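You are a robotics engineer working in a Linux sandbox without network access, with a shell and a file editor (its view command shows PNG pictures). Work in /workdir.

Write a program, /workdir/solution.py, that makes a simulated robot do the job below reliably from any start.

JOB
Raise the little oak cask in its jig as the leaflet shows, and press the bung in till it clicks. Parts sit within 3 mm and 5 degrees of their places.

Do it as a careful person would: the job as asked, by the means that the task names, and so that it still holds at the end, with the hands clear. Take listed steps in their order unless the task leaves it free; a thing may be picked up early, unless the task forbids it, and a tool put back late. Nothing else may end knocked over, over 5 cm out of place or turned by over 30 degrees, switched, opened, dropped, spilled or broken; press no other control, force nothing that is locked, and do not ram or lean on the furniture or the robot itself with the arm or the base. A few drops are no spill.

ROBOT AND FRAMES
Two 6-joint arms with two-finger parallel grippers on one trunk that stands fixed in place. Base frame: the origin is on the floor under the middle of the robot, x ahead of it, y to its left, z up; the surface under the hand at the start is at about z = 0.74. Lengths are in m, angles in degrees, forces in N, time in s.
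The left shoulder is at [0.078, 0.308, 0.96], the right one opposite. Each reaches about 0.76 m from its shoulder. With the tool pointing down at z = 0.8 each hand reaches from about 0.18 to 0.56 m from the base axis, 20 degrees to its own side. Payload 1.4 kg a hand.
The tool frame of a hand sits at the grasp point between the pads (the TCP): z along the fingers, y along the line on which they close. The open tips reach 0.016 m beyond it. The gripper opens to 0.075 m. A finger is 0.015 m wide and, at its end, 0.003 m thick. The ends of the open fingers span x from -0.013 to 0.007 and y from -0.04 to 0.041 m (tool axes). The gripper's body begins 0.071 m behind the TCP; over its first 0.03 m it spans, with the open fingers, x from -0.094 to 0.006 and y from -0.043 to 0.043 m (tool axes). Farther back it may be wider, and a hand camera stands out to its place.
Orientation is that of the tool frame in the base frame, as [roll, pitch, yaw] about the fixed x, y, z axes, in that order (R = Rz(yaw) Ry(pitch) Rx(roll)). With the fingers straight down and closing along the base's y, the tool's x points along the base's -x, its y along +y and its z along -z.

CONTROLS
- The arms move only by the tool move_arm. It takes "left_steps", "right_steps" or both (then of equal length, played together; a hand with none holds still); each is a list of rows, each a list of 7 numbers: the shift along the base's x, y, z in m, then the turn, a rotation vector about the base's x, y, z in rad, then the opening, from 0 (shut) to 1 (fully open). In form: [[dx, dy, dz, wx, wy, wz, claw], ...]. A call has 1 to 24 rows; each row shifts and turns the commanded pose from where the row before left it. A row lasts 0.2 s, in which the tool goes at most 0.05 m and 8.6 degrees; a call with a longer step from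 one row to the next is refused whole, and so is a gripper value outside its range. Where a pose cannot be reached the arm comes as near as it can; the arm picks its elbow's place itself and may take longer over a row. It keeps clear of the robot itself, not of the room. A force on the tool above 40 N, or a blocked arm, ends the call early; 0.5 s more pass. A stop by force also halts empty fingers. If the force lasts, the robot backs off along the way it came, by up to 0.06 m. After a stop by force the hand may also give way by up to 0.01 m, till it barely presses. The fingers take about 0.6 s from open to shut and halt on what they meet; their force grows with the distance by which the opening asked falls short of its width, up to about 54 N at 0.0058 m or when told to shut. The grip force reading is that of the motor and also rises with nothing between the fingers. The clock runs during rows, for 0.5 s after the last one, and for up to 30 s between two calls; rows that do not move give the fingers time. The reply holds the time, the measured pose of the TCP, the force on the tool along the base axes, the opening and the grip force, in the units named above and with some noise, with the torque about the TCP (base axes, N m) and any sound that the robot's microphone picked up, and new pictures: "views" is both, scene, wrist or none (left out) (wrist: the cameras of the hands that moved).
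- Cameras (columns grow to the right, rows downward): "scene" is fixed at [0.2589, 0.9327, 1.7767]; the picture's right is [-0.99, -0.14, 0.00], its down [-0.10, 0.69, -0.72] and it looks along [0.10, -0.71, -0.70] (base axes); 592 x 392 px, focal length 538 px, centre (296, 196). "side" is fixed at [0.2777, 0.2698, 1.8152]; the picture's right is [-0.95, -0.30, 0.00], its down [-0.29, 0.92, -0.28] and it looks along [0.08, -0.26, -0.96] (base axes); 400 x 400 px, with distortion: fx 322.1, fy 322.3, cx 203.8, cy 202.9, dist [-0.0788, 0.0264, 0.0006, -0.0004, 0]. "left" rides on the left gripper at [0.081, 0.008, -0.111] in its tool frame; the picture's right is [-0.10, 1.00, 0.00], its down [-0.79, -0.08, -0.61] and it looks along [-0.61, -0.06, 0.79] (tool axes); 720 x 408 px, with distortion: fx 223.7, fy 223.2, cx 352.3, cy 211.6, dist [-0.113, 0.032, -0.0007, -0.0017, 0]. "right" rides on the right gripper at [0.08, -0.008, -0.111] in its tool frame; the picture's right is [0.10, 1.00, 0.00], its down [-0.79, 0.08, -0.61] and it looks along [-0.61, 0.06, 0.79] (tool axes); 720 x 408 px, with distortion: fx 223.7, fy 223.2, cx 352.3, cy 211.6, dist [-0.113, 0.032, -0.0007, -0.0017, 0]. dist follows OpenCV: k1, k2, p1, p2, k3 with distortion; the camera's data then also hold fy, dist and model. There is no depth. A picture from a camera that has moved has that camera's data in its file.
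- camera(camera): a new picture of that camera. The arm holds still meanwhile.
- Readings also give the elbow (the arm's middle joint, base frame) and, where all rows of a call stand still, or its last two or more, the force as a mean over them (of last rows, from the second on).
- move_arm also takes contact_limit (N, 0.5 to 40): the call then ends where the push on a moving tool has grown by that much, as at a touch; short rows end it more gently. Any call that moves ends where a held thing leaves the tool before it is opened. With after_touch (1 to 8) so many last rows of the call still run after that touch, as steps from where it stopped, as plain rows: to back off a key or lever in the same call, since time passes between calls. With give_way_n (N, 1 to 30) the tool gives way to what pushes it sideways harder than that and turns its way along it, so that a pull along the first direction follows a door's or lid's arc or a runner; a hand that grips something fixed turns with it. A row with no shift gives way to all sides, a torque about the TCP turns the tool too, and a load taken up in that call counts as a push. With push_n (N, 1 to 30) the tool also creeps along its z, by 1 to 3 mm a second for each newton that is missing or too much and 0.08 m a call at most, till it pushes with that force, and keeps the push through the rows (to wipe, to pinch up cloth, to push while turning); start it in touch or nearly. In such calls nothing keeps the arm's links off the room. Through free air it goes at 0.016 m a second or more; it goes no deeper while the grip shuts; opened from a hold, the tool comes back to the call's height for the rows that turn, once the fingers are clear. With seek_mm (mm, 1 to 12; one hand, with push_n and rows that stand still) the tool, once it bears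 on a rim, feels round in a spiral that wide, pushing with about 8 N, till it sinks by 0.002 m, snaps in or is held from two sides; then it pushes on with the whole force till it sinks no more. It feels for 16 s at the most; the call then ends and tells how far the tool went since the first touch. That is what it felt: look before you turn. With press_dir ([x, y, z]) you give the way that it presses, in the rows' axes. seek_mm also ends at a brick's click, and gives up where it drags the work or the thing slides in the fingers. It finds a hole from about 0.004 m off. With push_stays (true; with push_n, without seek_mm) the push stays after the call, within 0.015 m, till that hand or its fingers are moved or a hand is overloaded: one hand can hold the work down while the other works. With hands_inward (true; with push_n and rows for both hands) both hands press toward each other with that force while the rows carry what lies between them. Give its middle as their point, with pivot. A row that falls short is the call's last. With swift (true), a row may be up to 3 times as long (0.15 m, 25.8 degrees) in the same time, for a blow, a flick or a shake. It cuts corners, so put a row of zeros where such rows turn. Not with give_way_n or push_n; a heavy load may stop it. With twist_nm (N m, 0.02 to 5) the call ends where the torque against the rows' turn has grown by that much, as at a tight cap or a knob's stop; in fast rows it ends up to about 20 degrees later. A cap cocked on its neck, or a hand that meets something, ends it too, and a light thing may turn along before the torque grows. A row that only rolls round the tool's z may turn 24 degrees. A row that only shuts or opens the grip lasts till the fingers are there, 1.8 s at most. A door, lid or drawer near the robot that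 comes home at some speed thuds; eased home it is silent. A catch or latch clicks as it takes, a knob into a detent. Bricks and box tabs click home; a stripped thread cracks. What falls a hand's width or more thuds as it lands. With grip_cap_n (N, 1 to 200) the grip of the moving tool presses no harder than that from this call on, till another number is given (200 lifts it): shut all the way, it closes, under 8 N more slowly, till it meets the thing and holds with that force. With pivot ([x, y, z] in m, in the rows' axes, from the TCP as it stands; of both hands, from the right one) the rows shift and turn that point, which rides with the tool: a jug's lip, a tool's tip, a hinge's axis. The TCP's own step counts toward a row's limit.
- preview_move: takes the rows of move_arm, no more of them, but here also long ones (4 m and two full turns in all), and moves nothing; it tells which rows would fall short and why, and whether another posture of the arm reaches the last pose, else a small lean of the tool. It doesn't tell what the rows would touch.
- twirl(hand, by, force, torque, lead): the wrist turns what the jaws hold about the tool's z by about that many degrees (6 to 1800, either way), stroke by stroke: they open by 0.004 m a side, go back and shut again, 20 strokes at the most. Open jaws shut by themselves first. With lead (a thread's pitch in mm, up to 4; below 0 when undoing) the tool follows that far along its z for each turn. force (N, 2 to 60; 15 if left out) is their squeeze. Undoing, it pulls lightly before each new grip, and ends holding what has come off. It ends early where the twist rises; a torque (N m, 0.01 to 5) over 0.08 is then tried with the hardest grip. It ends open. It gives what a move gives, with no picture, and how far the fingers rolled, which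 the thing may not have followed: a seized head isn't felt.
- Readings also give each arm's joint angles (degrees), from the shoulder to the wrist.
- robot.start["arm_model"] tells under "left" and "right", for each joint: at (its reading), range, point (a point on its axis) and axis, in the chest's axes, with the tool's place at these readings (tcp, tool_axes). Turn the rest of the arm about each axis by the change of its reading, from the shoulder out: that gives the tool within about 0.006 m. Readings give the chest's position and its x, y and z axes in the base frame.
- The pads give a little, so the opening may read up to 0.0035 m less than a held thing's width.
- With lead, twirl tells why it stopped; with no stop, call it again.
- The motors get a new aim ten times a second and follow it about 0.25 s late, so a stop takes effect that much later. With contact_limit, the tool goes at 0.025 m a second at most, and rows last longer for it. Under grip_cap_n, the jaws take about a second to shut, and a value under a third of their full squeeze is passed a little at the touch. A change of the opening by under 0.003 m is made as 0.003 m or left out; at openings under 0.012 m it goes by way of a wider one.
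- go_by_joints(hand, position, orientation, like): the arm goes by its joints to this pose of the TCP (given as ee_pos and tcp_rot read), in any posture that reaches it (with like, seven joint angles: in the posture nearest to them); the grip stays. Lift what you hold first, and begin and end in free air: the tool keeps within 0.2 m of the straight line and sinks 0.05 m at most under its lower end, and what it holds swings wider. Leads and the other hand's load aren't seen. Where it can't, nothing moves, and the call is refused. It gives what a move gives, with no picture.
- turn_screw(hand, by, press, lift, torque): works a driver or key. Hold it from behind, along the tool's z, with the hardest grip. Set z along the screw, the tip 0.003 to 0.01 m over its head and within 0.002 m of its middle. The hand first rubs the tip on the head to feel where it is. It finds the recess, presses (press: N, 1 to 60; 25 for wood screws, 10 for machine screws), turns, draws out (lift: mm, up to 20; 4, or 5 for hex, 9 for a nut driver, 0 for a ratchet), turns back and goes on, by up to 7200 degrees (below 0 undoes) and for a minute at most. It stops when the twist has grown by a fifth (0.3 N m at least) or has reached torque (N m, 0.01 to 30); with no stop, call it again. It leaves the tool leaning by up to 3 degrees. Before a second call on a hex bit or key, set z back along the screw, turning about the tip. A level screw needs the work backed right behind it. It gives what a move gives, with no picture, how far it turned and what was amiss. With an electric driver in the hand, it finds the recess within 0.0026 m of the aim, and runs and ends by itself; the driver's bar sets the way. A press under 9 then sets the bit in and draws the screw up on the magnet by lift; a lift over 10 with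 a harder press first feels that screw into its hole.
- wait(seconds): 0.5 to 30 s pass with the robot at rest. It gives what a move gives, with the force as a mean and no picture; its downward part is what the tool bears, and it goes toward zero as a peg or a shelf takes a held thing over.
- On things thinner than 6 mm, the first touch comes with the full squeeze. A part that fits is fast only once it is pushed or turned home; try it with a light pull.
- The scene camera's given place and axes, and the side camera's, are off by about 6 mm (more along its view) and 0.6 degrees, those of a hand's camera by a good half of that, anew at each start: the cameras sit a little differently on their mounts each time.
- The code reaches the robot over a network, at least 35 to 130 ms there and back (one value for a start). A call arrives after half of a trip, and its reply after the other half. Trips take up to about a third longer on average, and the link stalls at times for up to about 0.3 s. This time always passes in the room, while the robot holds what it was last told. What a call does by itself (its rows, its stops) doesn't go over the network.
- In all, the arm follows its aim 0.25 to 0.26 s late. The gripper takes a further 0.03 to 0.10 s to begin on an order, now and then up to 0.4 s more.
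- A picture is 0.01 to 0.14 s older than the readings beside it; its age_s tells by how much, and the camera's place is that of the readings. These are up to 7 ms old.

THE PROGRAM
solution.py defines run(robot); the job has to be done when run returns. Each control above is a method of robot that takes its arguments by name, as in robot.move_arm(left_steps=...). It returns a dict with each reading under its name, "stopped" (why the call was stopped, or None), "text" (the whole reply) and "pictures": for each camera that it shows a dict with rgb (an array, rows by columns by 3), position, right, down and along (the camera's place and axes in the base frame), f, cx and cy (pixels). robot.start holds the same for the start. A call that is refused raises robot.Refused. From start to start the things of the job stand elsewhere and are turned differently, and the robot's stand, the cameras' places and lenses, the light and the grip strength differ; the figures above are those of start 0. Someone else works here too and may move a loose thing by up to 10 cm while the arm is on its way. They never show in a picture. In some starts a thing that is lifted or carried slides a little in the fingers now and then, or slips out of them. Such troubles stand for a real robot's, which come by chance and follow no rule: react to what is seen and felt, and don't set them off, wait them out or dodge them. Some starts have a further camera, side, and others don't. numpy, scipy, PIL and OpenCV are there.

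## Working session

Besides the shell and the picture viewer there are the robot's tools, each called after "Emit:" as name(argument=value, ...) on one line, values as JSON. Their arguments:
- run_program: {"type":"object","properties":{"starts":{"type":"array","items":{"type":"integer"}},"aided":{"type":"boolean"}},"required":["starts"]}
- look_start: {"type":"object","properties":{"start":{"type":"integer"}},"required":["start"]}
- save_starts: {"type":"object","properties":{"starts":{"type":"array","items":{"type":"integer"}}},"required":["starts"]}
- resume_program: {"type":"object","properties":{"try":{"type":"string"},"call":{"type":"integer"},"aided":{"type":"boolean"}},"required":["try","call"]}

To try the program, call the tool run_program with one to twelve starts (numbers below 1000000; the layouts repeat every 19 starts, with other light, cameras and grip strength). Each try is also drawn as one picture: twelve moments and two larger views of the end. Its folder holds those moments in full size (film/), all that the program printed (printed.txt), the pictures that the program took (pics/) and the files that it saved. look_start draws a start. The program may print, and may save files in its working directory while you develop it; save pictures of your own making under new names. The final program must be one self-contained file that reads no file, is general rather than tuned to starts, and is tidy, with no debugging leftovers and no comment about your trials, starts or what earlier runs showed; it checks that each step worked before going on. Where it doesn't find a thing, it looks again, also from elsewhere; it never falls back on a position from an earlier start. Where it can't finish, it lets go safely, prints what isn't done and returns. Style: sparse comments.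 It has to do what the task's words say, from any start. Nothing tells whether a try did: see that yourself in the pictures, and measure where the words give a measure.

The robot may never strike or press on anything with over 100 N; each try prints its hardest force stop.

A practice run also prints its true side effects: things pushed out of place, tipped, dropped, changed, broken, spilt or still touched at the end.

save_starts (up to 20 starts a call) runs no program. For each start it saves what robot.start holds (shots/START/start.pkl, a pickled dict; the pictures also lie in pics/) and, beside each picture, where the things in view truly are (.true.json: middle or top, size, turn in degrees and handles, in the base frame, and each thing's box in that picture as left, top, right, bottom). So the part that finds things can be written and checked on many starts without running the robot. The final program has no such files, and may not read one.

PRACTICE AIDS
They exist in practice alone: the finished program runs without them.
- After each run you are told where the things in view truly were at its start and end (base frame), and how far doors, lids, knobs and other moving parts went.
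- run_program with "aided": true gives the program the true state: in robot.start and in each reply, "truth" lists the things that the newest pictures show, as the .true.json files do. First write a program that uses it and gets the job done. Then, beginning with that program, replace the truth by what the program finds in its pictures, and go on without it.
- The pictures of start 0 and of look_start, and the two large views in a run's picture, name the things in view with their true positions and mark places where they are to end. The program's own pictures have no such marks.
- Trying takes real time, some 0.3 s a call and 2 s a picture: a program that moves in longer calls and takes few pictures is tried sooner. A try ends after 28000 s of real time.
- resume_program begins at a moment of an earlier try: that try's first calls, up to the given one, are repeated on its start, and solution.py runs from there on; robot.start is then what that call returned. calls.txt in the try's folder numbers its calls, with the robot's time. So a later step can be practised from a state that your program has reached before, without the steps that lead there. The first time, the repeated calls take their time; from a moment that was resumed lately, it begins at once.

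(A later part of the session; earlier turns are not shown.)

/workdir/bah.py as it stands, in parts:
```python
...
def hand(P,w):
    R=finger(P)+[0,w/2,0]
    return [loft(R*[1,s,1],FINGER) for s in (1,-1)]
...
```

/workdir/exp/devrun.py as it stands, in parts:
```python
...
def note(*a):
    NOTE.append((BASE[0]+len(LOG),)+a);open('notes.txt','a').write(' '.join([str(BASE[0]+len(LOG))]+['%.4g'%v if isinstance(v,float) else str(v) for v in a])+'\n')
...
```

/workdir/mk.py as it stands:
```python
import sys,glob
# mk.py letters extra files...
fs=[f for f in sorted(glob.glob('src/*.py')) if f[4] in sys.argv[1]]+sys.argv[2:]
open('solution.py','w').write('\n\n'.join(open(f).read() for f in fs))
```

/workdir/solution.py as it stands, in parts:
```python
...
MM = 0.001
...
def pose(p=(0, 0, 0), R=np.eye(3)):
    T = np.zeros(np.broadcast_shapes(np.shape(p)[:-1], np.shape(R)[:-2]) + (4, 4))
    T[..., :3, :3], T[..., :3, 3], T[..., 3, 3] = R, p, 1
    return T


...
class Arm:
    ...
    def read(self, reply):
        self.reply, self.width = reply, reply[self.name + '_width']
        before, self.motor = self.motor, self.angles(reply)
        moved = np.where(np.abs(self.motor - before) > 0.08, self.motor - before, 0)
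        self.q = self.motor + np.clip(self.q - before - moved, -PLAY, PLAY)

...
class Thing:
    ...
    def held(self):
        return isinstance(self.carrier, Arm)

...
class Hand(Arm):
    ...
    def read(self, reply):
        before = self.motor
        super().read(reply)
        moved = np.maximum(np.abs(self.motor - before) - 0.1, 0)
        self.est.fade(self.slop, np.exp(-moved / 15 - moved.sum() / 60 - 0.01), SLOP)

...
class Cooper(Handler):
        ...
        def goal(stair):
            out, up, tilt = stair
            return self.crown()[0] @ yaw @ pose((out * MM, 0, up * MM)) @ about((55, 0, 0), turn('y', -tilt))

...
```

Emit:
run_program(starts=[116,119,100,101,102,103,104,105,106,107,108,109], aided=true)

```text
start 116: the program ran to its end; ended at 296 s after 150 calls; force stops 0; side effects: none; picture: runs/044_start116/film.png
truly, at the start (base frame, m): small hoop middle [0.39, 0.142, 0.748], turned -85.0 degrees; large hoop middle [0.413, -0.252, 0.747], turned -96.0 degrees; large hoop middle [0.384, 0.313, 0.747], turned -79.0 degrees; small hoop middle [0.378, -0.415, 0.748], turned -97.0 degrees; cask bottom middle [0.378, 0.025, 0.757], turned -89.0 degrees; oak stave middle [0.508, 0.092, 0.818], turned -90.0 degrees; oak stave middle [0.508, 0.148, 0.818], turned -90.0 degrees; oak stave middle [0.508, 0.204, 0.818], turned -90.0 degrees; oak stave middle [0.508, 0.26, 0.818], turned -90.0 degrees; oak stave middle [0.508, 0.316, 0.818], turned -90.0 degrees; oak stave middle [0.508, -0.192, 0.818], turned -90.0 degrees; oak stave middle [0.508, -0.248, 0.818], turned -90.0 degrees; oak stave middle [0.508, -0.304, 0.818], turned -90.0 degrees; oak stave middle [0.508, -0.36, 0.818], turned -90.0 degrees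; cask head middle [0.399, -0.112, 0.754], turned -85.0 degrees; bung middle [0.487, -0.412, 0.754], turned -103.0 degrees
truly, at the end (base frame, m): small hoop middle [0.39, 0.142, 0.748], turned -85.0 degrees; large hoop middle [0.413, -0.252, 0.747], turned -96.0 degrees; large hoop middle [0.541, -0.05, 0.799], turned -117.0 degrees; small hoop middle [0.378, -0.415, 0.748], turned -97.0 degrees; cask bottom middle [0.378, 0.025, 0.757], turned -89.0 degrees; oak stave middle [0.508, 0.092, 0.818], turned -90.0 degrees; oak stave middle [0.508, 0.148, 0.818], turned -90.0 degrees; oak stave middle [0.508, 0.204, 0.818], turned -90.0 degrees; oak stave middle [0.508, 0.26, 0.818], turned -90.0 degrees; oak stave middle [0.508, 0.316, 0.818], turned -90.0 degrees; oak stave middle [0.508, -0.192, 0.818], turned -90.0 degrees; oak stave middle [0.508, -0.248, 0.818], turned -90.0 degrees; oak stave middle [0.508, -0.304, 0.818], turned -90.0 degrees; oak stave middle [0.508, -0.36, 0.818], turned -90.0 degrees; cask head middle [0.417, 0.298, 0.754], turned -37.0 degrees; bung middle [0.487, -0.412, 0.754], turned -103.0 degrees
Setback with the waist hoop: injected drop.
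Setback with the waist hoop: a part had to be moved to where it is easier to take.

start 119: the program ran to its end; ended at 346 s after 174 calls; force stops 0; side effects: none; picture: runs/044_start119/film.png
truly, at the start (base frame, m): small hoop middle [0.415, 0.14, 0.748], turned -97.0 degrees; large hoop middle [0.408, -0.242, 0.747], turned -90.0 degrees; large hoop middle [0.381, 0.295, 0.747], turned -98.0 degrees; small hoop middle [0.376, -0.389, 0.748], turned -92.0 degrees; cask bottom middle [0.393, 0.021, 0.757], turned -87.0 degrees; oak stave middle [0.508, 0.092, 0.818], turned -90.0 degrees; oak stave middle [0.508, 0.148, 0.818], turned -90.0 degrees; oak stave middle [0.508, 0.204, 0.818], turned -90.0 degrees; oak stave middle [0.508, 0.26, 0.818], turned -90.0 degrees; oak stave middle [0.508, 0.316, 0.818], turned -90.0 degrees; oak stave middle [0.508, -0.192, 0.818], turned -90.0 degrees; oak stave middle [0.508, -0.248, 0.818], turned -90.0 degrees; oak stave middle [0.508, -0.304, 0.818], turned -90.0 degrees; oak stave middle [0.508, -0.36, 0.818], turned -90.0 degrees; cask head middle [0.369, -0.108, 0.754], turned -90.0 degrees; bung middle [0.481, -0.413, 0.754], turned -107.0 degrees
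truly, at the end (base frame, m): small hoop middle [0.415, 0.14, 0.748], turned -97.0 degrees; large hoop middle [0.408, -0.242, 0.747], turned -90.0 degrees; large hoop middle [0.541, -0.049, 0.799], turned -128.0 degrees; small hoop middle [0.376, -0.389, 0.748], turned -92.0 degrees; cask bottom middle [0.393, 0.021, 0.757], turned -87.0 degrees; oak stave middle [0.508, 0.092, 0.818], turned -90.0 degrees; oak stave middle [0.508, 0.148, 0.818], turned -90.0 degrees; oak stave middle [0.508, 0.204, 0.818], turned -90.0 degrees; oak stave middle [0.508, 0.26, 0.818], turned -90.0 degrees; oak stave middle [0.508, 0.316, 0.818], turned -90.0 degrees; oak stave middle [0.508, -0.192, 0.818], turned -90.0 degrees; oak stave middle [0.508, -0.248, 0.818], turned -90.0 degrees; oak stave middle [0.508, -0.304, 0.818], turned -90.0 degrees; oak stave middle [0.508, -0.36, 0.818], turned -90.0 degrees; cask head middle [0.383, 0.305, 0.754], turned -38.0 degrees; bung middle [0.481, -0.413, 0.754], turned -107.0 degrees
Setback with the waist hoop: stopped in row 8 (left hand): the held thing left the tool; the commanded pose is now the measured one.
Setback with the waist hoop: injected drop.
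Setback with the waist hoop: a part had to be moved to where it is easier to take.
Setback with the waist hoop: stopped in row 7 (right hand): the held thing left the tool; the commanded pose is now the measured one.

start 100: the program ran to its end; ended at 311 s after 167 calls; force stops 0; side effects: none; picture: runs/044_start100/film.png
truly, at the start (base frame, m): small hoop middle [0.415, 0.14, 0.748], turned -97.0 degrees; large hoop middle [0.408, -0.242, 0.747], turned -90.0 degrees; large hoop middle [0.381, 0.295, 0.747], turned -98.0 degrees; small hoop middle [0.376, -0.389, 0.748], turned -92.0 degrees; cask bottom middle [0.393, 0.021, 0.757], turned -87.0 degrees; oak stave middle [0.508, 0.092, 0.818], turned -90.0 degrees; oak stave middle [0.508, 0.148, 0.818], turned -90.0 degrees; oak stave middle [0.508, 0.204, 0.818], turned -90.0 degrees; oak stave middle [0.508, 0.26, 0.818], turned -90.0 degrees; oak stave middle [0.508, 0.316, 0.818], turned -90.0 degrees; oak stave middle [0.508, -0.192, 0.818], turned -90.0 degrees; oak stave middle [0.508, -0.248, 0.818], turned -90.0 degrees; oak stave middle [0.508, -0.304, 0.818], turned -90.0 degrees; oak stave middle [0.508, -0.36, 0.818], turned -90.0 degrees; cask head middle [0.369, -0.108, 0.754], turned -90.0 degrees; bung middle [0.481, -0.413, 0.754], turned -107.0 degrees
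truly, at the end (base frame, m): small hoop middle [0.415, 0.14, 0.748], turned -97.0 degrees; large hoop middle [0.408, -0.242, 0.747], turned -90.0 degrees; large hoop middle [0.542, -0.05, 0.799], turned -141.0 degrees; small hoop middle [0.376, -0.389, 0.748], turned -92.0 degrees; cask bottom middle [0.393, 0.021, 0.757], turned -87.0 degrees; oak stave middle [0.508, 0.092, 0.818], turned -90.0 degrees; oak stave middle [0.508, 0.148, 0.818], turned -90.0 degrees; oak stave middle [0.508, 0.204, 0.818], turned -90.0 degrees; oak stave middle [0.508, 0.26, 0.818], turned -90.0 degrees; oak stave middle [0.508, 0.316, 0.818], turned -90.0 degrees; oak stave middle [0.508, -0.192, 0.818], turned -90.0 degrees; oak stave middle [0.508, -0.248, 0.818], turned -90.0 degrees; oak stave middle [0.508, -0.304, 0.818], turned -90.0 degrees; oak stave middle [0.508, -0.36, 0.818], turned -90.0 degrees; cask head middle [0.41, 0.307, 0.754], turned -29.0 degrees; bung middle [0.481, -0.413, 0.754], turned -107.0 degrees
Setback with the waist hoop: injected drop.
Setback with the waist hoop: the fingers do not get to their place.
Setback with the waist hoop: a part had to be moved to where it is easier to take.

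start 101: the program ran to its end; ended at 247 s after 130 calls; force stops 0; side effects: none; picture: runs/044_start101/film.png
truly, at the start (base frame, m): small hoop middle [0.418, 0.153, 0.748], turned -95.0 degrees; large hoop middle [0.416, -0.256, 0.747], turned -92.0 degrees; large hoop middle [0.418, 0.288, 0.747], turned -90.0 degrees; small hoop middle [0.396, -0.433, 0.748], turned -111.0 degrees; cask bottom middle [0.399, 0.025, 0.757], turned -95.0 degrees; oak stave middle [0.508, 0.092, 0.818], turned -90.0 degrees; oak stave middle [0.508, 0.148, 0.818], turned -90.0 degrees; oak stave middle [0.508, 0.204, 0.818], turned -90.0 degrees; oak stave middle [0.508, 0.26, 0.818], turned -90.0 degrees; oak stave middle [0.508, 0.316, 0.818], turned -90.0 degrees; oak stave middle [0.508, -0.192, 0.818], turned -90.0 degrees; oak stave middle [0.508, -0.248, 0.818], turned -90.0 degrees; oak stave middle [0.508, -0.304, 0.818], turned -90.0 degrees; oak stave middle [0.508, -0.36, 0.818], turned -90.0 degrees; cask head middle [0.38, -0.107, 0.754], turned -85.0 degrees; bung middle [0.507, -0.443, 0.754], turned -112.0 degrees
truly, at the end (base frame, m): small hoop middle [0.418, 0.153, 0.748], turned -95.0 degrees; large hoop middle [0.416, -0.256, 0.747], turned -92.0 degrees; large hoop middle [0.542, -0.05, 0.799], turned -121.0 degrees; small hoop middle [0.396, -0.433, 0.748], turned -111.0 degrees; cask bottom middle [0.399, 0.025, 0.757], turned -95.0 degrees; oak stave middle [0.508, 0.092, 0.818], turned -90.0 degrees; oak stave middle [0.508, 0.148, 0.818], turned -90.0 degrees; oak stave middle [0.508, 0.204, 0.818], turned -90.0 degrees; oak stave middle [0.508, 0.26, 0.818], turned -90.0 degrees; oak stave middle [0.508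, 0.316, 0.818], turned -90.0 degrees; oak stave middle [0.508, -0.192, 0.818], turned -90.0 degrees; oak stave middle [0.508, -0.248, 0.818], turned -90.0 degrees; oak stave middle [0.508, -0.304, 0.818], turned -90.0 degrees; oak stave middle [0.508, -0.36, 0.818], turned -90.0 degrees; cask head middle [0.411, 0.305, 0.754], turned -36.0 degrees; bung middle [0.507, -0.443, 0.754], turned -112.0 degrees
Setback with the waist hoop: injected drop.
Setback with the waist hoop: a part had to be moved to where it is easier to take.

start 102: the program ran to its end; ended at 325 s after 171 calls; force stops 0; side effects: none; picture: runs/044_start102/film.png
truly, at the start (base frame, m): small hoop middle [0.416, 0.178, 0.748], turned -89.0 degrees; large hoop middle [0.373, -0.261, 0.747], turned -90.0 degrees; large hoop middle [0.395, 0.323, 0.747], turned -90.0 degrees; small hoop middle [0.385, -0.417, 0.748], turned -70.0 degrees; cask bottom middle [0.437, 0.06, 0.757], turned -94.0 degrees; oak stave middle [0.508, 0.092, 0.818], turned -90.0 degrees; oak stave middle [0.508, 0.148, 0.818], turned -90.0 degrees; oak stave middle [0.508, 0.204, 0.818], turned -90.0 degrees; oak stave middle [0.508, 0.26, 0.818], turned -90.0 degrees; oak stave middle [0.508, 0.316, 0.818], turned -90.0 degrees; oak stave middle [0.508, -0.192, 0.818], turned -90.0 degrees; oak stave middle [0.508, -0.248, 0.818], turned -90.0 degrees; oak stave middle [0.508, -0.304, 0.818], turned -90.0 degrees; oak stave middle [0.508, -0.36, 0.818], turned -90.0 degrees; cask head middle [0.424, -0.12, 0.754], turned -90.0 degrees; bung middle [0.523, -0.454, 0.754], turned -72.0 degrees
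truly, at the end (base frame, m): small hoop middle [0.416, 0.178, 0.748], turned -89.0 degrees; large hoop middle [0.373, -0.261, 0.747], turned -90.0 degrees; large hoop middle [0.541, -0.05, 0.799], turned -112.0 degrees; small hoop middle [0.385, -0.417, 0.748], turned -70.0 degrees; cask bottom middle [0.437, 0.06, 0.757], turned -94.0 degrees; oak stave middle [0.508, 0.092, 0.818], turned -90.0 degrees; oak stave middle [0.508, 0.148, 0.818], turned -90.0 degrees; oak stave middle [0.508, 0.204, 0.818], turned -90.0 degrees; oak stave middle [0.508, 0.26, 0.818], turned -90.0 degrees; oak stave middle [0.508, 0.316, 0.818], turned -90.0 degrees; oak stave middle [0.507, -0.192, 0.818], turned -90.0 degrees; oak stave middle [0.508, -0.248, 0.818], turned -90.0 degrees; oak stave middle [0.508, -0.304, 0.818], turned -90.0 degrees; oak stave middle [0.508, -0.36, 0.818], turned -90.0 degrees; cask head middle [0.38, 0.302, 0.754], turned -40.0 degrees; bung middle [0.523, -0.454, 0.754], turned -72.0 degrees
Setback with the waist hoop: injected drop.
Setback with the waist hoop: the fingers do not get to their place.
Setback with the waist hoop: a part had to be moved to where it is easier to take.

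start 103: the program ran to its end; ended at 168 s after 81 calls; force stops 0; side effects: none; picture: runs/044_start103/film.png
truly, at the start (base frame, m): small hoop middle [0.398, 0.167, 0.748], turned -97.0 degrees; large hoop middle [0.394, -0.239, 0.747], turned -94.0 degrees; large hoop middle [0.395, 0.339, 0.747], turned -96.0 degrees; small hoop middle [0.404, -0.379, 0.748], turned -89.0 degrees; cask bottom middle [0.436, 0.021, 0.757], turned -85.0 degrees; oak stave middle [0.508, 0.092, 0.818], turned -90.0 degrees; oak stave middle [0.508, 0.148, 0.818], turned -90.0 degrees; oak stave middle [0.508, 0.204, 0.818], turned -90.0 degrees; oak stave middle [0.508, 0.26, 0.818], turned -90.0 degrees; oak stave middle [0.508, 0.316, 0.818], turned -90.0 degrees; oak stave middle [0.508, -0.192, 0.818], turned -90.0 degrees; oak stave middle [0.508, -0.248, 0.818], turned -90.0 degrees; oak stave middle [0.508, -0.304, 0.818], turned -90.0 degrees; oak stave middle [0.508, -0.36, 0.818], turned -90.0 degrees; cask head middle [0.396, -0.101, 0.754], turned -82.0 degrees; bung middle [0.521, -0.479, 0.754], turned -76.0 degrees
truly, at the end (base frame, m): small hoop middle [0.398, 0.167, 0.748], turned -97.0 degrees; large hoop middle [0.394, -0.239, 0.747], turned -94.0 degrees; large hoop middle [0.542, -0.05, 0.799], turned -159.0 degrees; small hoop middle [0.404, -0.379, 0.748], turned -89.0 degrees; cask bottom middle [0.436, 0.021, 0.757], turned -85.0 degrees; oak stave middle [0.508, 0.092, 0.818], turned -90.0 degrees; oak stave middle [0.508, 0.148, 0.818], turned -90.0 degrees; oak stave middle [0.508, 0.204, 0.818], turned -90.0 degrees; oak stave middle [0.508, 0.26, 0.818], turned -90.0 degrees; oak stave middle [0.508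, 0.316, 0.818], turned -90.0 degrees; oak stave middle [0.508, -0.192, 0.818], turned -90.0 degrees; oak stave middle [0.508, -0.248, 0.818], turned -90.0 degrees; oak stave middle [0.508, -0.304, 0.818], turned -90.0 degrees; oak stave middle [0.508, -0.36, 0.818], turned -90.0 degrees; cask head middle [0.396, -0.101, 0.754], turned -82.0 degrees; bung middle [0.521, -0.479, 0.754], turned -76.0 degrees

start 104: the program ran to its end; ended at 131 s after 63 calls; force stops 0; side effects: none; picture: runs/044_start104/film.png
truly, at the start (base frame, m): small hoop middle [0.423, 0.141, 0.748], turned -84.0 degrees; large hoop middle [0.41, -0.257, 0.747], turned -89.0 degrees; large hoop middle [0.403, 0.316, 0.747], turned -108.0 degrees; small hoop middle [0.378, -0.44, 0.748], turned -85.0 degrees; cask bottom middle [0.373, 0.02, 0.757], turned -89.0 degrees; oak stave middle [0.508, 0.092, 0.818], turned -90.0 degrees; oak stave middle [0.508, 0.148, 0.818], turned -90.0 degrees; oak stave middle [0.508, 0.204, 0.818], turned -90.0 degrees; oak stave middle [0.508, 0.26, 0.818], turned -90.0 degrees; oak stave middle [0.508, 0.316, 0.818], turned -90.0 degrees; oak stave middle [0.508, -0.192, 0.818], turned -90.0 degrees; oak stave middle [0.508, -0.248, 0.818], turned -90.0 degrees; oak stave middle [0.508, -0.304, 0.818], turned -90.0 degrees; oak stave middle [0.508, -0.36, 0.818], turned -90.0 degrees; cask head middle [0.424, -0.121, 0.754], turned -90.0 degrees; bung middle [0.49, -0.464, 0.754], turned -100.0 degrees
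truly, at the end (base frame, m): small hoop middle [0.423, 0.141, 0.748], turned -84.0 degrees; large hoop middle [0.41, -0.257, 0.747], turned -89.0 degrees; large hoop middle [0.54, -0.05, 0.799], turned -158.0 degrees; small hoop middle [0.378, -0.44, 0.748], turned -85.0 degrees; cask bottom middle [0.373, 0.02, 0.757], turned -89.0 degrees; oak stave middle [0.508, 0.092, 0.818], turned -90.0 degrees; oak stave middle [0.508, 0.148, 0.818], turned -90.0 degrees; oak stave middle [0.508, 0.204, 0.818], turned -90.0 degrees; oak stave middle [0.508, 0.26, 0.818], turned -90.0 degrees; oak stave middle [0.508, 0.316, 0.818], turned -90.0 degrees; oak stave middle [0.508, -0.192, 0.818], turned -90.0 degrees; oak stave middle [0.508, -0.248, 0.818], turned -90.0 degrees; oak stave middle [0.508, -0.304, 0.818], turned -90.0 degrees; oak stave middle [0.508, -0.36, 0.818], turned -90.0 degrees; cask head middle [0.424, -0.121, 0.754], turned -90.0 degrees; bung middle [0.49, -0.464, 0.754], turned -100.0 degrees

start 105: the program ran to its end; ended at 231 s after 96 calls; force stops 0; side effects: none; picture: runs/044_start105/film.png
truly, at the start (base frame, m): small hoop middle [0.386, 0.148, 0.748], turned -88.0 degrees; large hoop middle [0.378, -0.252, 0.747], turned -90.0 degrees; large hoop middle [0.406, 0.324, 0.747], turned -78.0 degrees; small hoop middle [0.402, -0.388, 0.748], turned -89.0 degrees; cask bottom middle [0.418, 0.031, 0.757], turned -90.0 degrees; oak stave middle [0.508, 0.092, 0.818], turned -90.0 degrees; oak stave middle [0.508, 0.148, 0.818], turned -90.0 degrees; oak stave middle [0.508, 0.204, 0.818], turned -90.0 degrees; oak stave middle [0.508, 0.26, 0.818], turned -90.0 degrees; oak stave middle [0.508, 0.316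, 0.818], turned -90.0 degrees; oak stave middle [0.508, -0.192, 0.818], turned -90.0 degrees; oak stave middle [0.508, -0.248, 0.818], turned -90.0 degrees; oak stave middle [0.508, -0.304, 0.818], turned -90.0 degrees; oak stave middle [0.508, -0.36, 0.818], turned -90.0 degrees; cask head middle [0.377, -0.104, 0.754], turned -84.0 degrees; bung middle [0.521, -0.416, 0.754], turned -96.0 degrees
truly, at the end (base frame, m): small hoop middle [0.386, 0.148, 0.748], turned -88.0 degrees; large hoop middle [0.378, -0.252, 0.747], turned -90.0 degrees; large hoop middle [0.54, -0.05, 0.799], turned -137.0 degrees; small hoop middle [0.402, -0.388, 0.748], turned -89.0 degrees; cask bottom middle [0.418, 0.031, 0.757], turned -90.0 degrees; oak stave middle [0.508, 0.092, 0.818], turned -90.0 degrees; oak stave middle [0.508, 0.148, 0.818], turned -90.0 degrees; oak stave middle [0.508, 0.204, 0.818], turned -90.0 degrees; oak stave middle [0.508, 0.26, 0.818], turned -90.0 degrees; oak stave middle [0.508, 0.316, 0.818], turned -90.0 degrees; oak stave middle [0.508, -0.192, 0.818], turned -90.0 degrees; oak stave middle [0.508, -0.248, 0.818], turned -90.0 degrees; oak stave middle [0.508, -0.304, 0.818], turned -90.0 degrees; oak stave middle [0.508, -0.36, 0.818], turned -90.0 degrees; cask head middle [0.377, -0.104, 0.754], turned -84.0 degrees; bung middle [0.521, -0.416, 0.754], turned -96.0 degrees

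start 106: the program ran to its end; ended at 271 s after 141 calls; force stops 0; side effects: none; picture: runs/044_start106/film.png
truly, at the start (base frame, m): small hoop middle [0.369, 0.142, 0.748], turned -88.0 degrees; large hoop middle [0.41, -0.251, 0.747], turned -97.0 degrees; large hoop middle [0.397, 0.298, 0.747], turned -88.0 degrees; small hoop middle [0.409, -0.425, 0.748], turned -109.0 degrees; cask bottom middle [0.429, 0.014, 0.757], turned -99.0 degrees; oak stave middle [0.508, 0.092, 0.818], turned -90.0 degrees; oak stave middle [0.508, 0.148, 0.818], turned -90.0 degrees; oak stave middle [0.508, 0.204, 0.818], turned -90.0 degrees; oak stave middle [0.508, 0.26, 0.818], turned -90.0 degrees; oak stave middle [0.508, 0.316, 0.818], turned -90.0 degrees; oak stave middle [0.508, -0.192, 0.818], turned -90.0 degrees; oak stave middle [0.508, -0.248, 0.818], turned -90.0 degrees; oak stave middle [0.508, -0.304, 0.818], turned -90.0 degrees; oak stave middle [0.508, -0.36, 0.818], turned -90.0 degrees; cask head middle [0.391, -0.11, 0.754], turned -93.0 degrees; bung middle [0.563, -0.369, 0.754], turned -70.0 degrees
truly, at the end (base frame, m): small hoop middle [0.369, 0.142, 0.748], turned -88.0 degrees; large hoop middle [0.41, -0.251, 0.747], turned -97.0 degrees; large hoop middle [0.541, -0.049, 0.799], turned -149.0 degrees; small hoop middle [0.409, -0.425, 0.748], turned -109.0 degrees; cask bottom middle [0.429, 0.014, 0.757], turned -99.0 degrees; oak stave middle [0.508, 0.092, 0.818], turned -90.0 degrees; oak stave middle [0.508, 0.148, 0.818], turned -90.0 degrees; oak stave middle [0.508, 0.204, 0.818], turned -90.0 degrees; oak stave middle [0.508, 0.26, 0.818], turned -90.0 degrees; oak stave middle [0.508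, 0.316, 0.818], turned -90.0 degrees; oak stave middle [0.508, -0.192, 0.818], turned -90.0 degrees; oak stave middle [0.508, -0.248, 0.818], turned -90.0 degrees; oak stave middle [0.508, -0.304, 0.818], turned -90.0 degrees; oak stave middle [0.508, -0.36, 0.818], turned -90.0 degrees; cask head middle [0.391, -0.11, 0.754], turned -93.0 degrees; bung middle [0.563, -0.369, 0.754], turned -70.0 degrees
Setback with the waist hoop: it does not sit as it should.

start 107: the program ran to its end; ended at 285 s after 152 calls; force stops 0; side effects: none; picture: runs/044_start107/film.png
truly, at the start (base frame, m): small hoop middle [0.426, 0.154, 0.748], turned -91.0 degrees; large hoop middle [0.395, -0.259, 0.747], turned -88.0 degrees; large hoop middle [0.385, 0.292, 0.747], turned -100.0 degrees; small hoop middle [0.383, -0.414, 0.748], turned -79.0 degrees; cask bottom middle [0.409, 0.015, 0.757], turned -67.0 degrees; oak stave middle [0.508, 0.092, 0.818], turned -90.0 degrees; oak stave middle [0.508, 0.148, 0.818], turned -90.0 degrees; oak stave middle [0.508, 0.204, 0.818], turned -90.0 degrees; oak stave middle [0.508, 0.26, 0.818], turned -90.0 degrees; oak stave middle [0.508, 0.316, 0.818], turned -90.0 degrees; oak stave middle [0.508, -0.192, 0.818], turned -90.0 degrees; oak stave middle [0.508, -0.248, 0.818], turned -90.0 degrees; oak stave middle [0.508, -0.304, 0.818], turned -90.0 degrees; oak stave middle [0.508, -0.36, 0.818], turned -90.0 degrees; cask head middle [0.383, -0.122, 0.754], turned -90.0 degrees; bung middle [0.595, -0.442, 0.754], turned -89.0 degrees
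truly, at the end (base frame, m): small hoop middle [0.426, 0.154, 0.748], turned -91.0 degrees; large hoop middle [0.395, -0.259, 0.747], turned -88.0 degrees; large hoop middle [0.541, -0.05, 0.799], turned -143.0 degrees; small hoop middle [0.383, -0.414, 0.748], turned -79.0 degrees; cask bottom middle [0.409, 0.015, 0.757], turned -67.0 degrees; oak stave middle [0.508, 0.092, 0.818], turned -90.0 degrees; oak stave middle [0.508, 0.148, 0.818], turned -90.0 degrees; oak stave middle [0.508, 0.204, 0.818], turned -90.0 degrees; oak stave middle [0.508, 0.26, 0.818], turned -90.0 degrees; oak stave middle [0.508, 0.316, 0.818], turned -90.0 degrees; oak stave middle [0.508, -0.192, 0.818], turned -90.0 degrees; oak stave middle [0.508, -0.248, 0.818], turned -90.0 degrees; oak stave middle [0.508, -0.304, 0.818], turned -90.0 degrees; oak stave middle [0.508, -0.36, 0.818], turned -90.0 degrees; cask head middle [0.389, 0.3, 0.754], turned -43.0 degrees; bung middle [0.595, -0.442, 0.754], turned -89.0 degrees
Setback with the waist hoop: injected drop.
Setback with the waist hoop: a part had to be moved to where it is easier to take.

start 108: the program ran to its end; ended at 264 s after 143 calls; force stops 0; side effects: none; picture: runs/044_start108/film.png
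truly, at the start (base frame, m): small hoop middle [0.393, 0.171, 0.748], turned -95.0 degrees; large hoop middle [0.406, -0.252, 0.747], turned -97.0 degrees; large hoop middle [0.388, 0.315, 0.747], turned -79.0 degrees; small hoop middle [0.411, -0.451, 0.748], turned -111.0 degrees; cask bottom middle [0.424, 0.036, 0.757], turned -115.0 degrees; oak stave middle [0.508, 0.092, 0.818], turned -90.0 degrees; oak stave middle [0.508, 0.148, 0.818], turned -90.0 degrees; oak stave middle [0.508, 0.204, 0.818], turned -90.0 degrees; oak stave middle [0.508, 0.26, 0.818], turned -90.0 degrees; oak stave middle [0.508, 0.316, 0.818], turned -90.0 degrees; oak stave middle [0.508, -0.192, 0.818], turned -90.0 degrees; oak stave middle [0.508, -0.248, 0.818], turned -90.0 degrees; oak stave middle [0.508, -0.304, 0.818], turned -90.0 degrees; oak stave middle [0.508, -0.36, 0.818], turned -90.0 degrees; cask head middle [0.378, -0.108, 0.754], turned -84.0 degrees; bung middle [0.541, -0.464, 0.754], turned -92.0 degrees
truly, at the end (base frame, m): small hoop middle [0.393, 0.171, 0.748], turned -95.0 degrees; large hoop middle [0.406, -0.252, 0.747], turned -97.0 degrees; large hoop middle [0.541, -0.05, 0.799], turned -120.0 degrees; small hoop middle [0.411, -0.451, 0.748], turned -111.0 degrees; cask bottom middle [0.424, 0.036, 0.757], turned -115.0 degrees; oak stave middle [0.508, 0.092, 0.818], turned -90.0 degrees; oak stave middle [0.508, 0.148, 0.818], turned -90.0 degrees; oak stave middle [0.508, 0.204, 0.818], turned -90.0 degrees; oak stave middle [0.508, 0.26, 0.818], turned -90.0 degrees; oak stave middle [0.508, 0.316, 0.818], turned -90.0 degrees; oak stave middle [0.508, -0.192, 0.818], turned -90.0 degrees; oak stave middle [0.508, -0.248, 0.818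], turned -90.0 degrees; oak stave middle [0.508, -0.304, 0.818], turned -90.0 degrees; oak stave middle [0.508, -0.36, 0.818], turned -90.0 degrees; cask head middle [0.412, 0.298, 0.754], turned -24.0 degrees; bung middle [0.541, -0.464, 0.754], turned -92.0 degrees
Setback with the waist hoop: injected drop.
Setback with the waist hoop: a part had to be moved to where it is easier to take.

start 109: the program ran to its end; ended at 143 s after 63 calls; force stops 0; side effects: none; picture: runs/044_start109/film.png
truly, at the start (base frame, m): small hoop middle [0.39, 0.143, 0.748], turned -78.0 degrees; large hoop middle [0.395, -0.261, 0.747], turned -94.0 degrees; large hoop middle [0.387, 0.342, 0.747], turned -92.0 degrees; small hoop middle [0.417, -0.431, 0.748], turned -101.0 degrees; cask bottom middle [0.383, 0.019, 0.757], turned -89.0 degrees; oak stave middle [0.508, 0.092, 0.818], turned -90.0 degrees; oak stave middle [0.508, 0.148, 0.818], turned -90.0 degrees; oak stave middle [0.508, 0.204, 0.818], turned -90.0 degrees; oak stave middle [0.508, 0.26, 0.818], turned -90.0 degrees; oak stave middle [0.508, 0.316, 0.818], turned -90.0 degrees; oak stave middle [0.508, -0.192, 0.818], turned -90.0 degrees; oak stave middle [0.508, -0.248, 0.818], turned -90.0 degrees; oak stave middle [0.508, -0.304, 0.818], turned -90.0 degrees; oak stave middle [0.508, -0.36, 0.818], turned -90.0 degrees; cask head middle [0.386, -0.094, 0.754], turned -91.0 degrees; bung middle [0.516, -0.446, 0.754], turned -115.0 degrees
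truly, at the end (base frame, m): small hoop middle [0.39, 0.143, 0.748], turned -78.0 degrees; large hoop middle [0.395, -0.261, 0.747], turned -94.0 degrees; large hoop middle [0.54, -0.05, 0.799], turned -161.0 degrees; small hoop middle [0.417, -0.431, 0.748], turned -101.0 degrees; cask bottom middle [0.383, 0.019, 0.757], turned -89.0 degrees; oak stave middle [0.508, 0.092, 0.818], turned -90.0 degrees; oak stave middle [0.508, 0.148, 0.818], turned -90.0 degrees; oak stave middle [0.508, 0.204, 0.818], turned -90.0 degrees; oak stave middle [0.508, 0.26, 0.818], turned -90.0 degrees; oak stave middle [0.508, 0.316, 0.818], turned -90.0 degrees; oak stave middle [0.508, -0.192, 0.818], turned -90.0 degrees; oak stave middle [0.508, -0.248, 0.818], turned -90.0 degrees; oak stave middle [0.508, -0.304, 0.818], turned -90.0 degrees; oak stave middle [0.508, -0.36, 0.818], turned -90.0 degrees; cask head middle [0.386, -0.094, 0.754], turned -91.0 degrees; bung middle [0.516, -0.446, 0.754], turned -115.0 degrees
```

```bash
cd /workdir; for s in 103 104 105 106 109 100; do echo == $s; grep -E "inject|let go|examined|setback|touch|candid" runs/044_start$s/notes.txt | grep -v "candidates $" | cut -c1-170; done; grep -c examined runs/044*/notes.txt | tr '\n' ' '
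```

```text
== 103
48 inject aside [2.6 1.1 0. ]
78 let go large hoop 0.9182 357 [-0.5 -0.6  0.1  0.   0.   0.4]
== 104
41 inject aside [-2.6  0.7  0. ]
60 let go large hoop 0.9676 368 [ 0.5 -1.4  0.1  0.   0.  -0.1]
== 105
76 inject aside [-2.6  0.2  0. ]
93 let go large hoop 0.9633 371 [ 1.4 -0.9  0.1  0.   0.  -0.1]
== 106
61 inject aside [2.6 1.1 0. ]
86 let go large hoop 0.9815 363 [-1.  -0.8  0.3  0.2  3.2  2.1]
89 examined waist hoop 0.9162 276 [0.5 0.8 0.3] 2.905
89 setback it does not sit as it should
138 let go large hoop 0.9577 352 [ 0.9 -0.2  0.1 -0.   0.   0.1]
== 109
48 inject aside [-2.3  1.4  0. ]
60 let go large hoop 0.9544 399 [ 1.1 -1.2  0.1  0.   0.  -0.4]
== 100
52 inject nest
53 setback injected drop
58 candidates ['0.43 hoop 374 -203 3', '0.49 hoop 362 -108 0', '0.40 hoop 612 -61 0']
60 candidates ['0.66 hoop 359 -212 3', '0.65 hoop 359 -212 3', '0.42 hoop 361 -113 0']
92 setback the fingers do not get to their place
128 setback a part had to be moved to where it is easier to take
164 let go large hoop 0.9544 360 [ 0.6 -0.4  0.1 -0.   0.   0.7]
runs/044_start100/notes.txt:0 runs/044_start101/notes.txt:0 runs/044_start102/notes.txt:0 runs/044_start103/notes.txt:0 runs/044_start104/notes.txt:0 runs/044_start105/notes.txt:0 runs/044_start106/notes.txt:1 runs/044_start107/notes.txt:0 runs/044_start108/notes.txt:0 runs/044_start109/notes.txt:0 runs/044_start116/notes.txt:0 runs/044_start119/notes.txt:0 
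```

```bash
cd /workdir && cat > exp/last.py <<'EOF'
# practice only: the last stave is aimed beside its gap
_lower=Cooper.lower;LERR=[None]
def lower(self,hand,goal,stairs,things=()):
    if hand.held.kind=='stave' and len(self.ring)==8 and stairs[0][0]==0:
        if LERR[0] is None:
            rng=np.random.default_rng(int(abs(self.left.robot.start['left_ee_pos'][0])*1e4));LERR[0]=rng.choice([-1,-1,1])*rng.uniform(5,9);note('inject',LERR[0])
        return _lower(self,hand,lambda u:pose((0,-LERR[0]*MM,0))@goal(u),stairs,things)
    _lower(self,hand,goal,stairs,things)
Cooper.lower=lower
EOF
python3 mk.py abcdefghijklmnopq exp/devrun.py exp/last.py; python3 -c "import ast;ast.parse(open('solution.py').read())"
```

```text
(no output)
```

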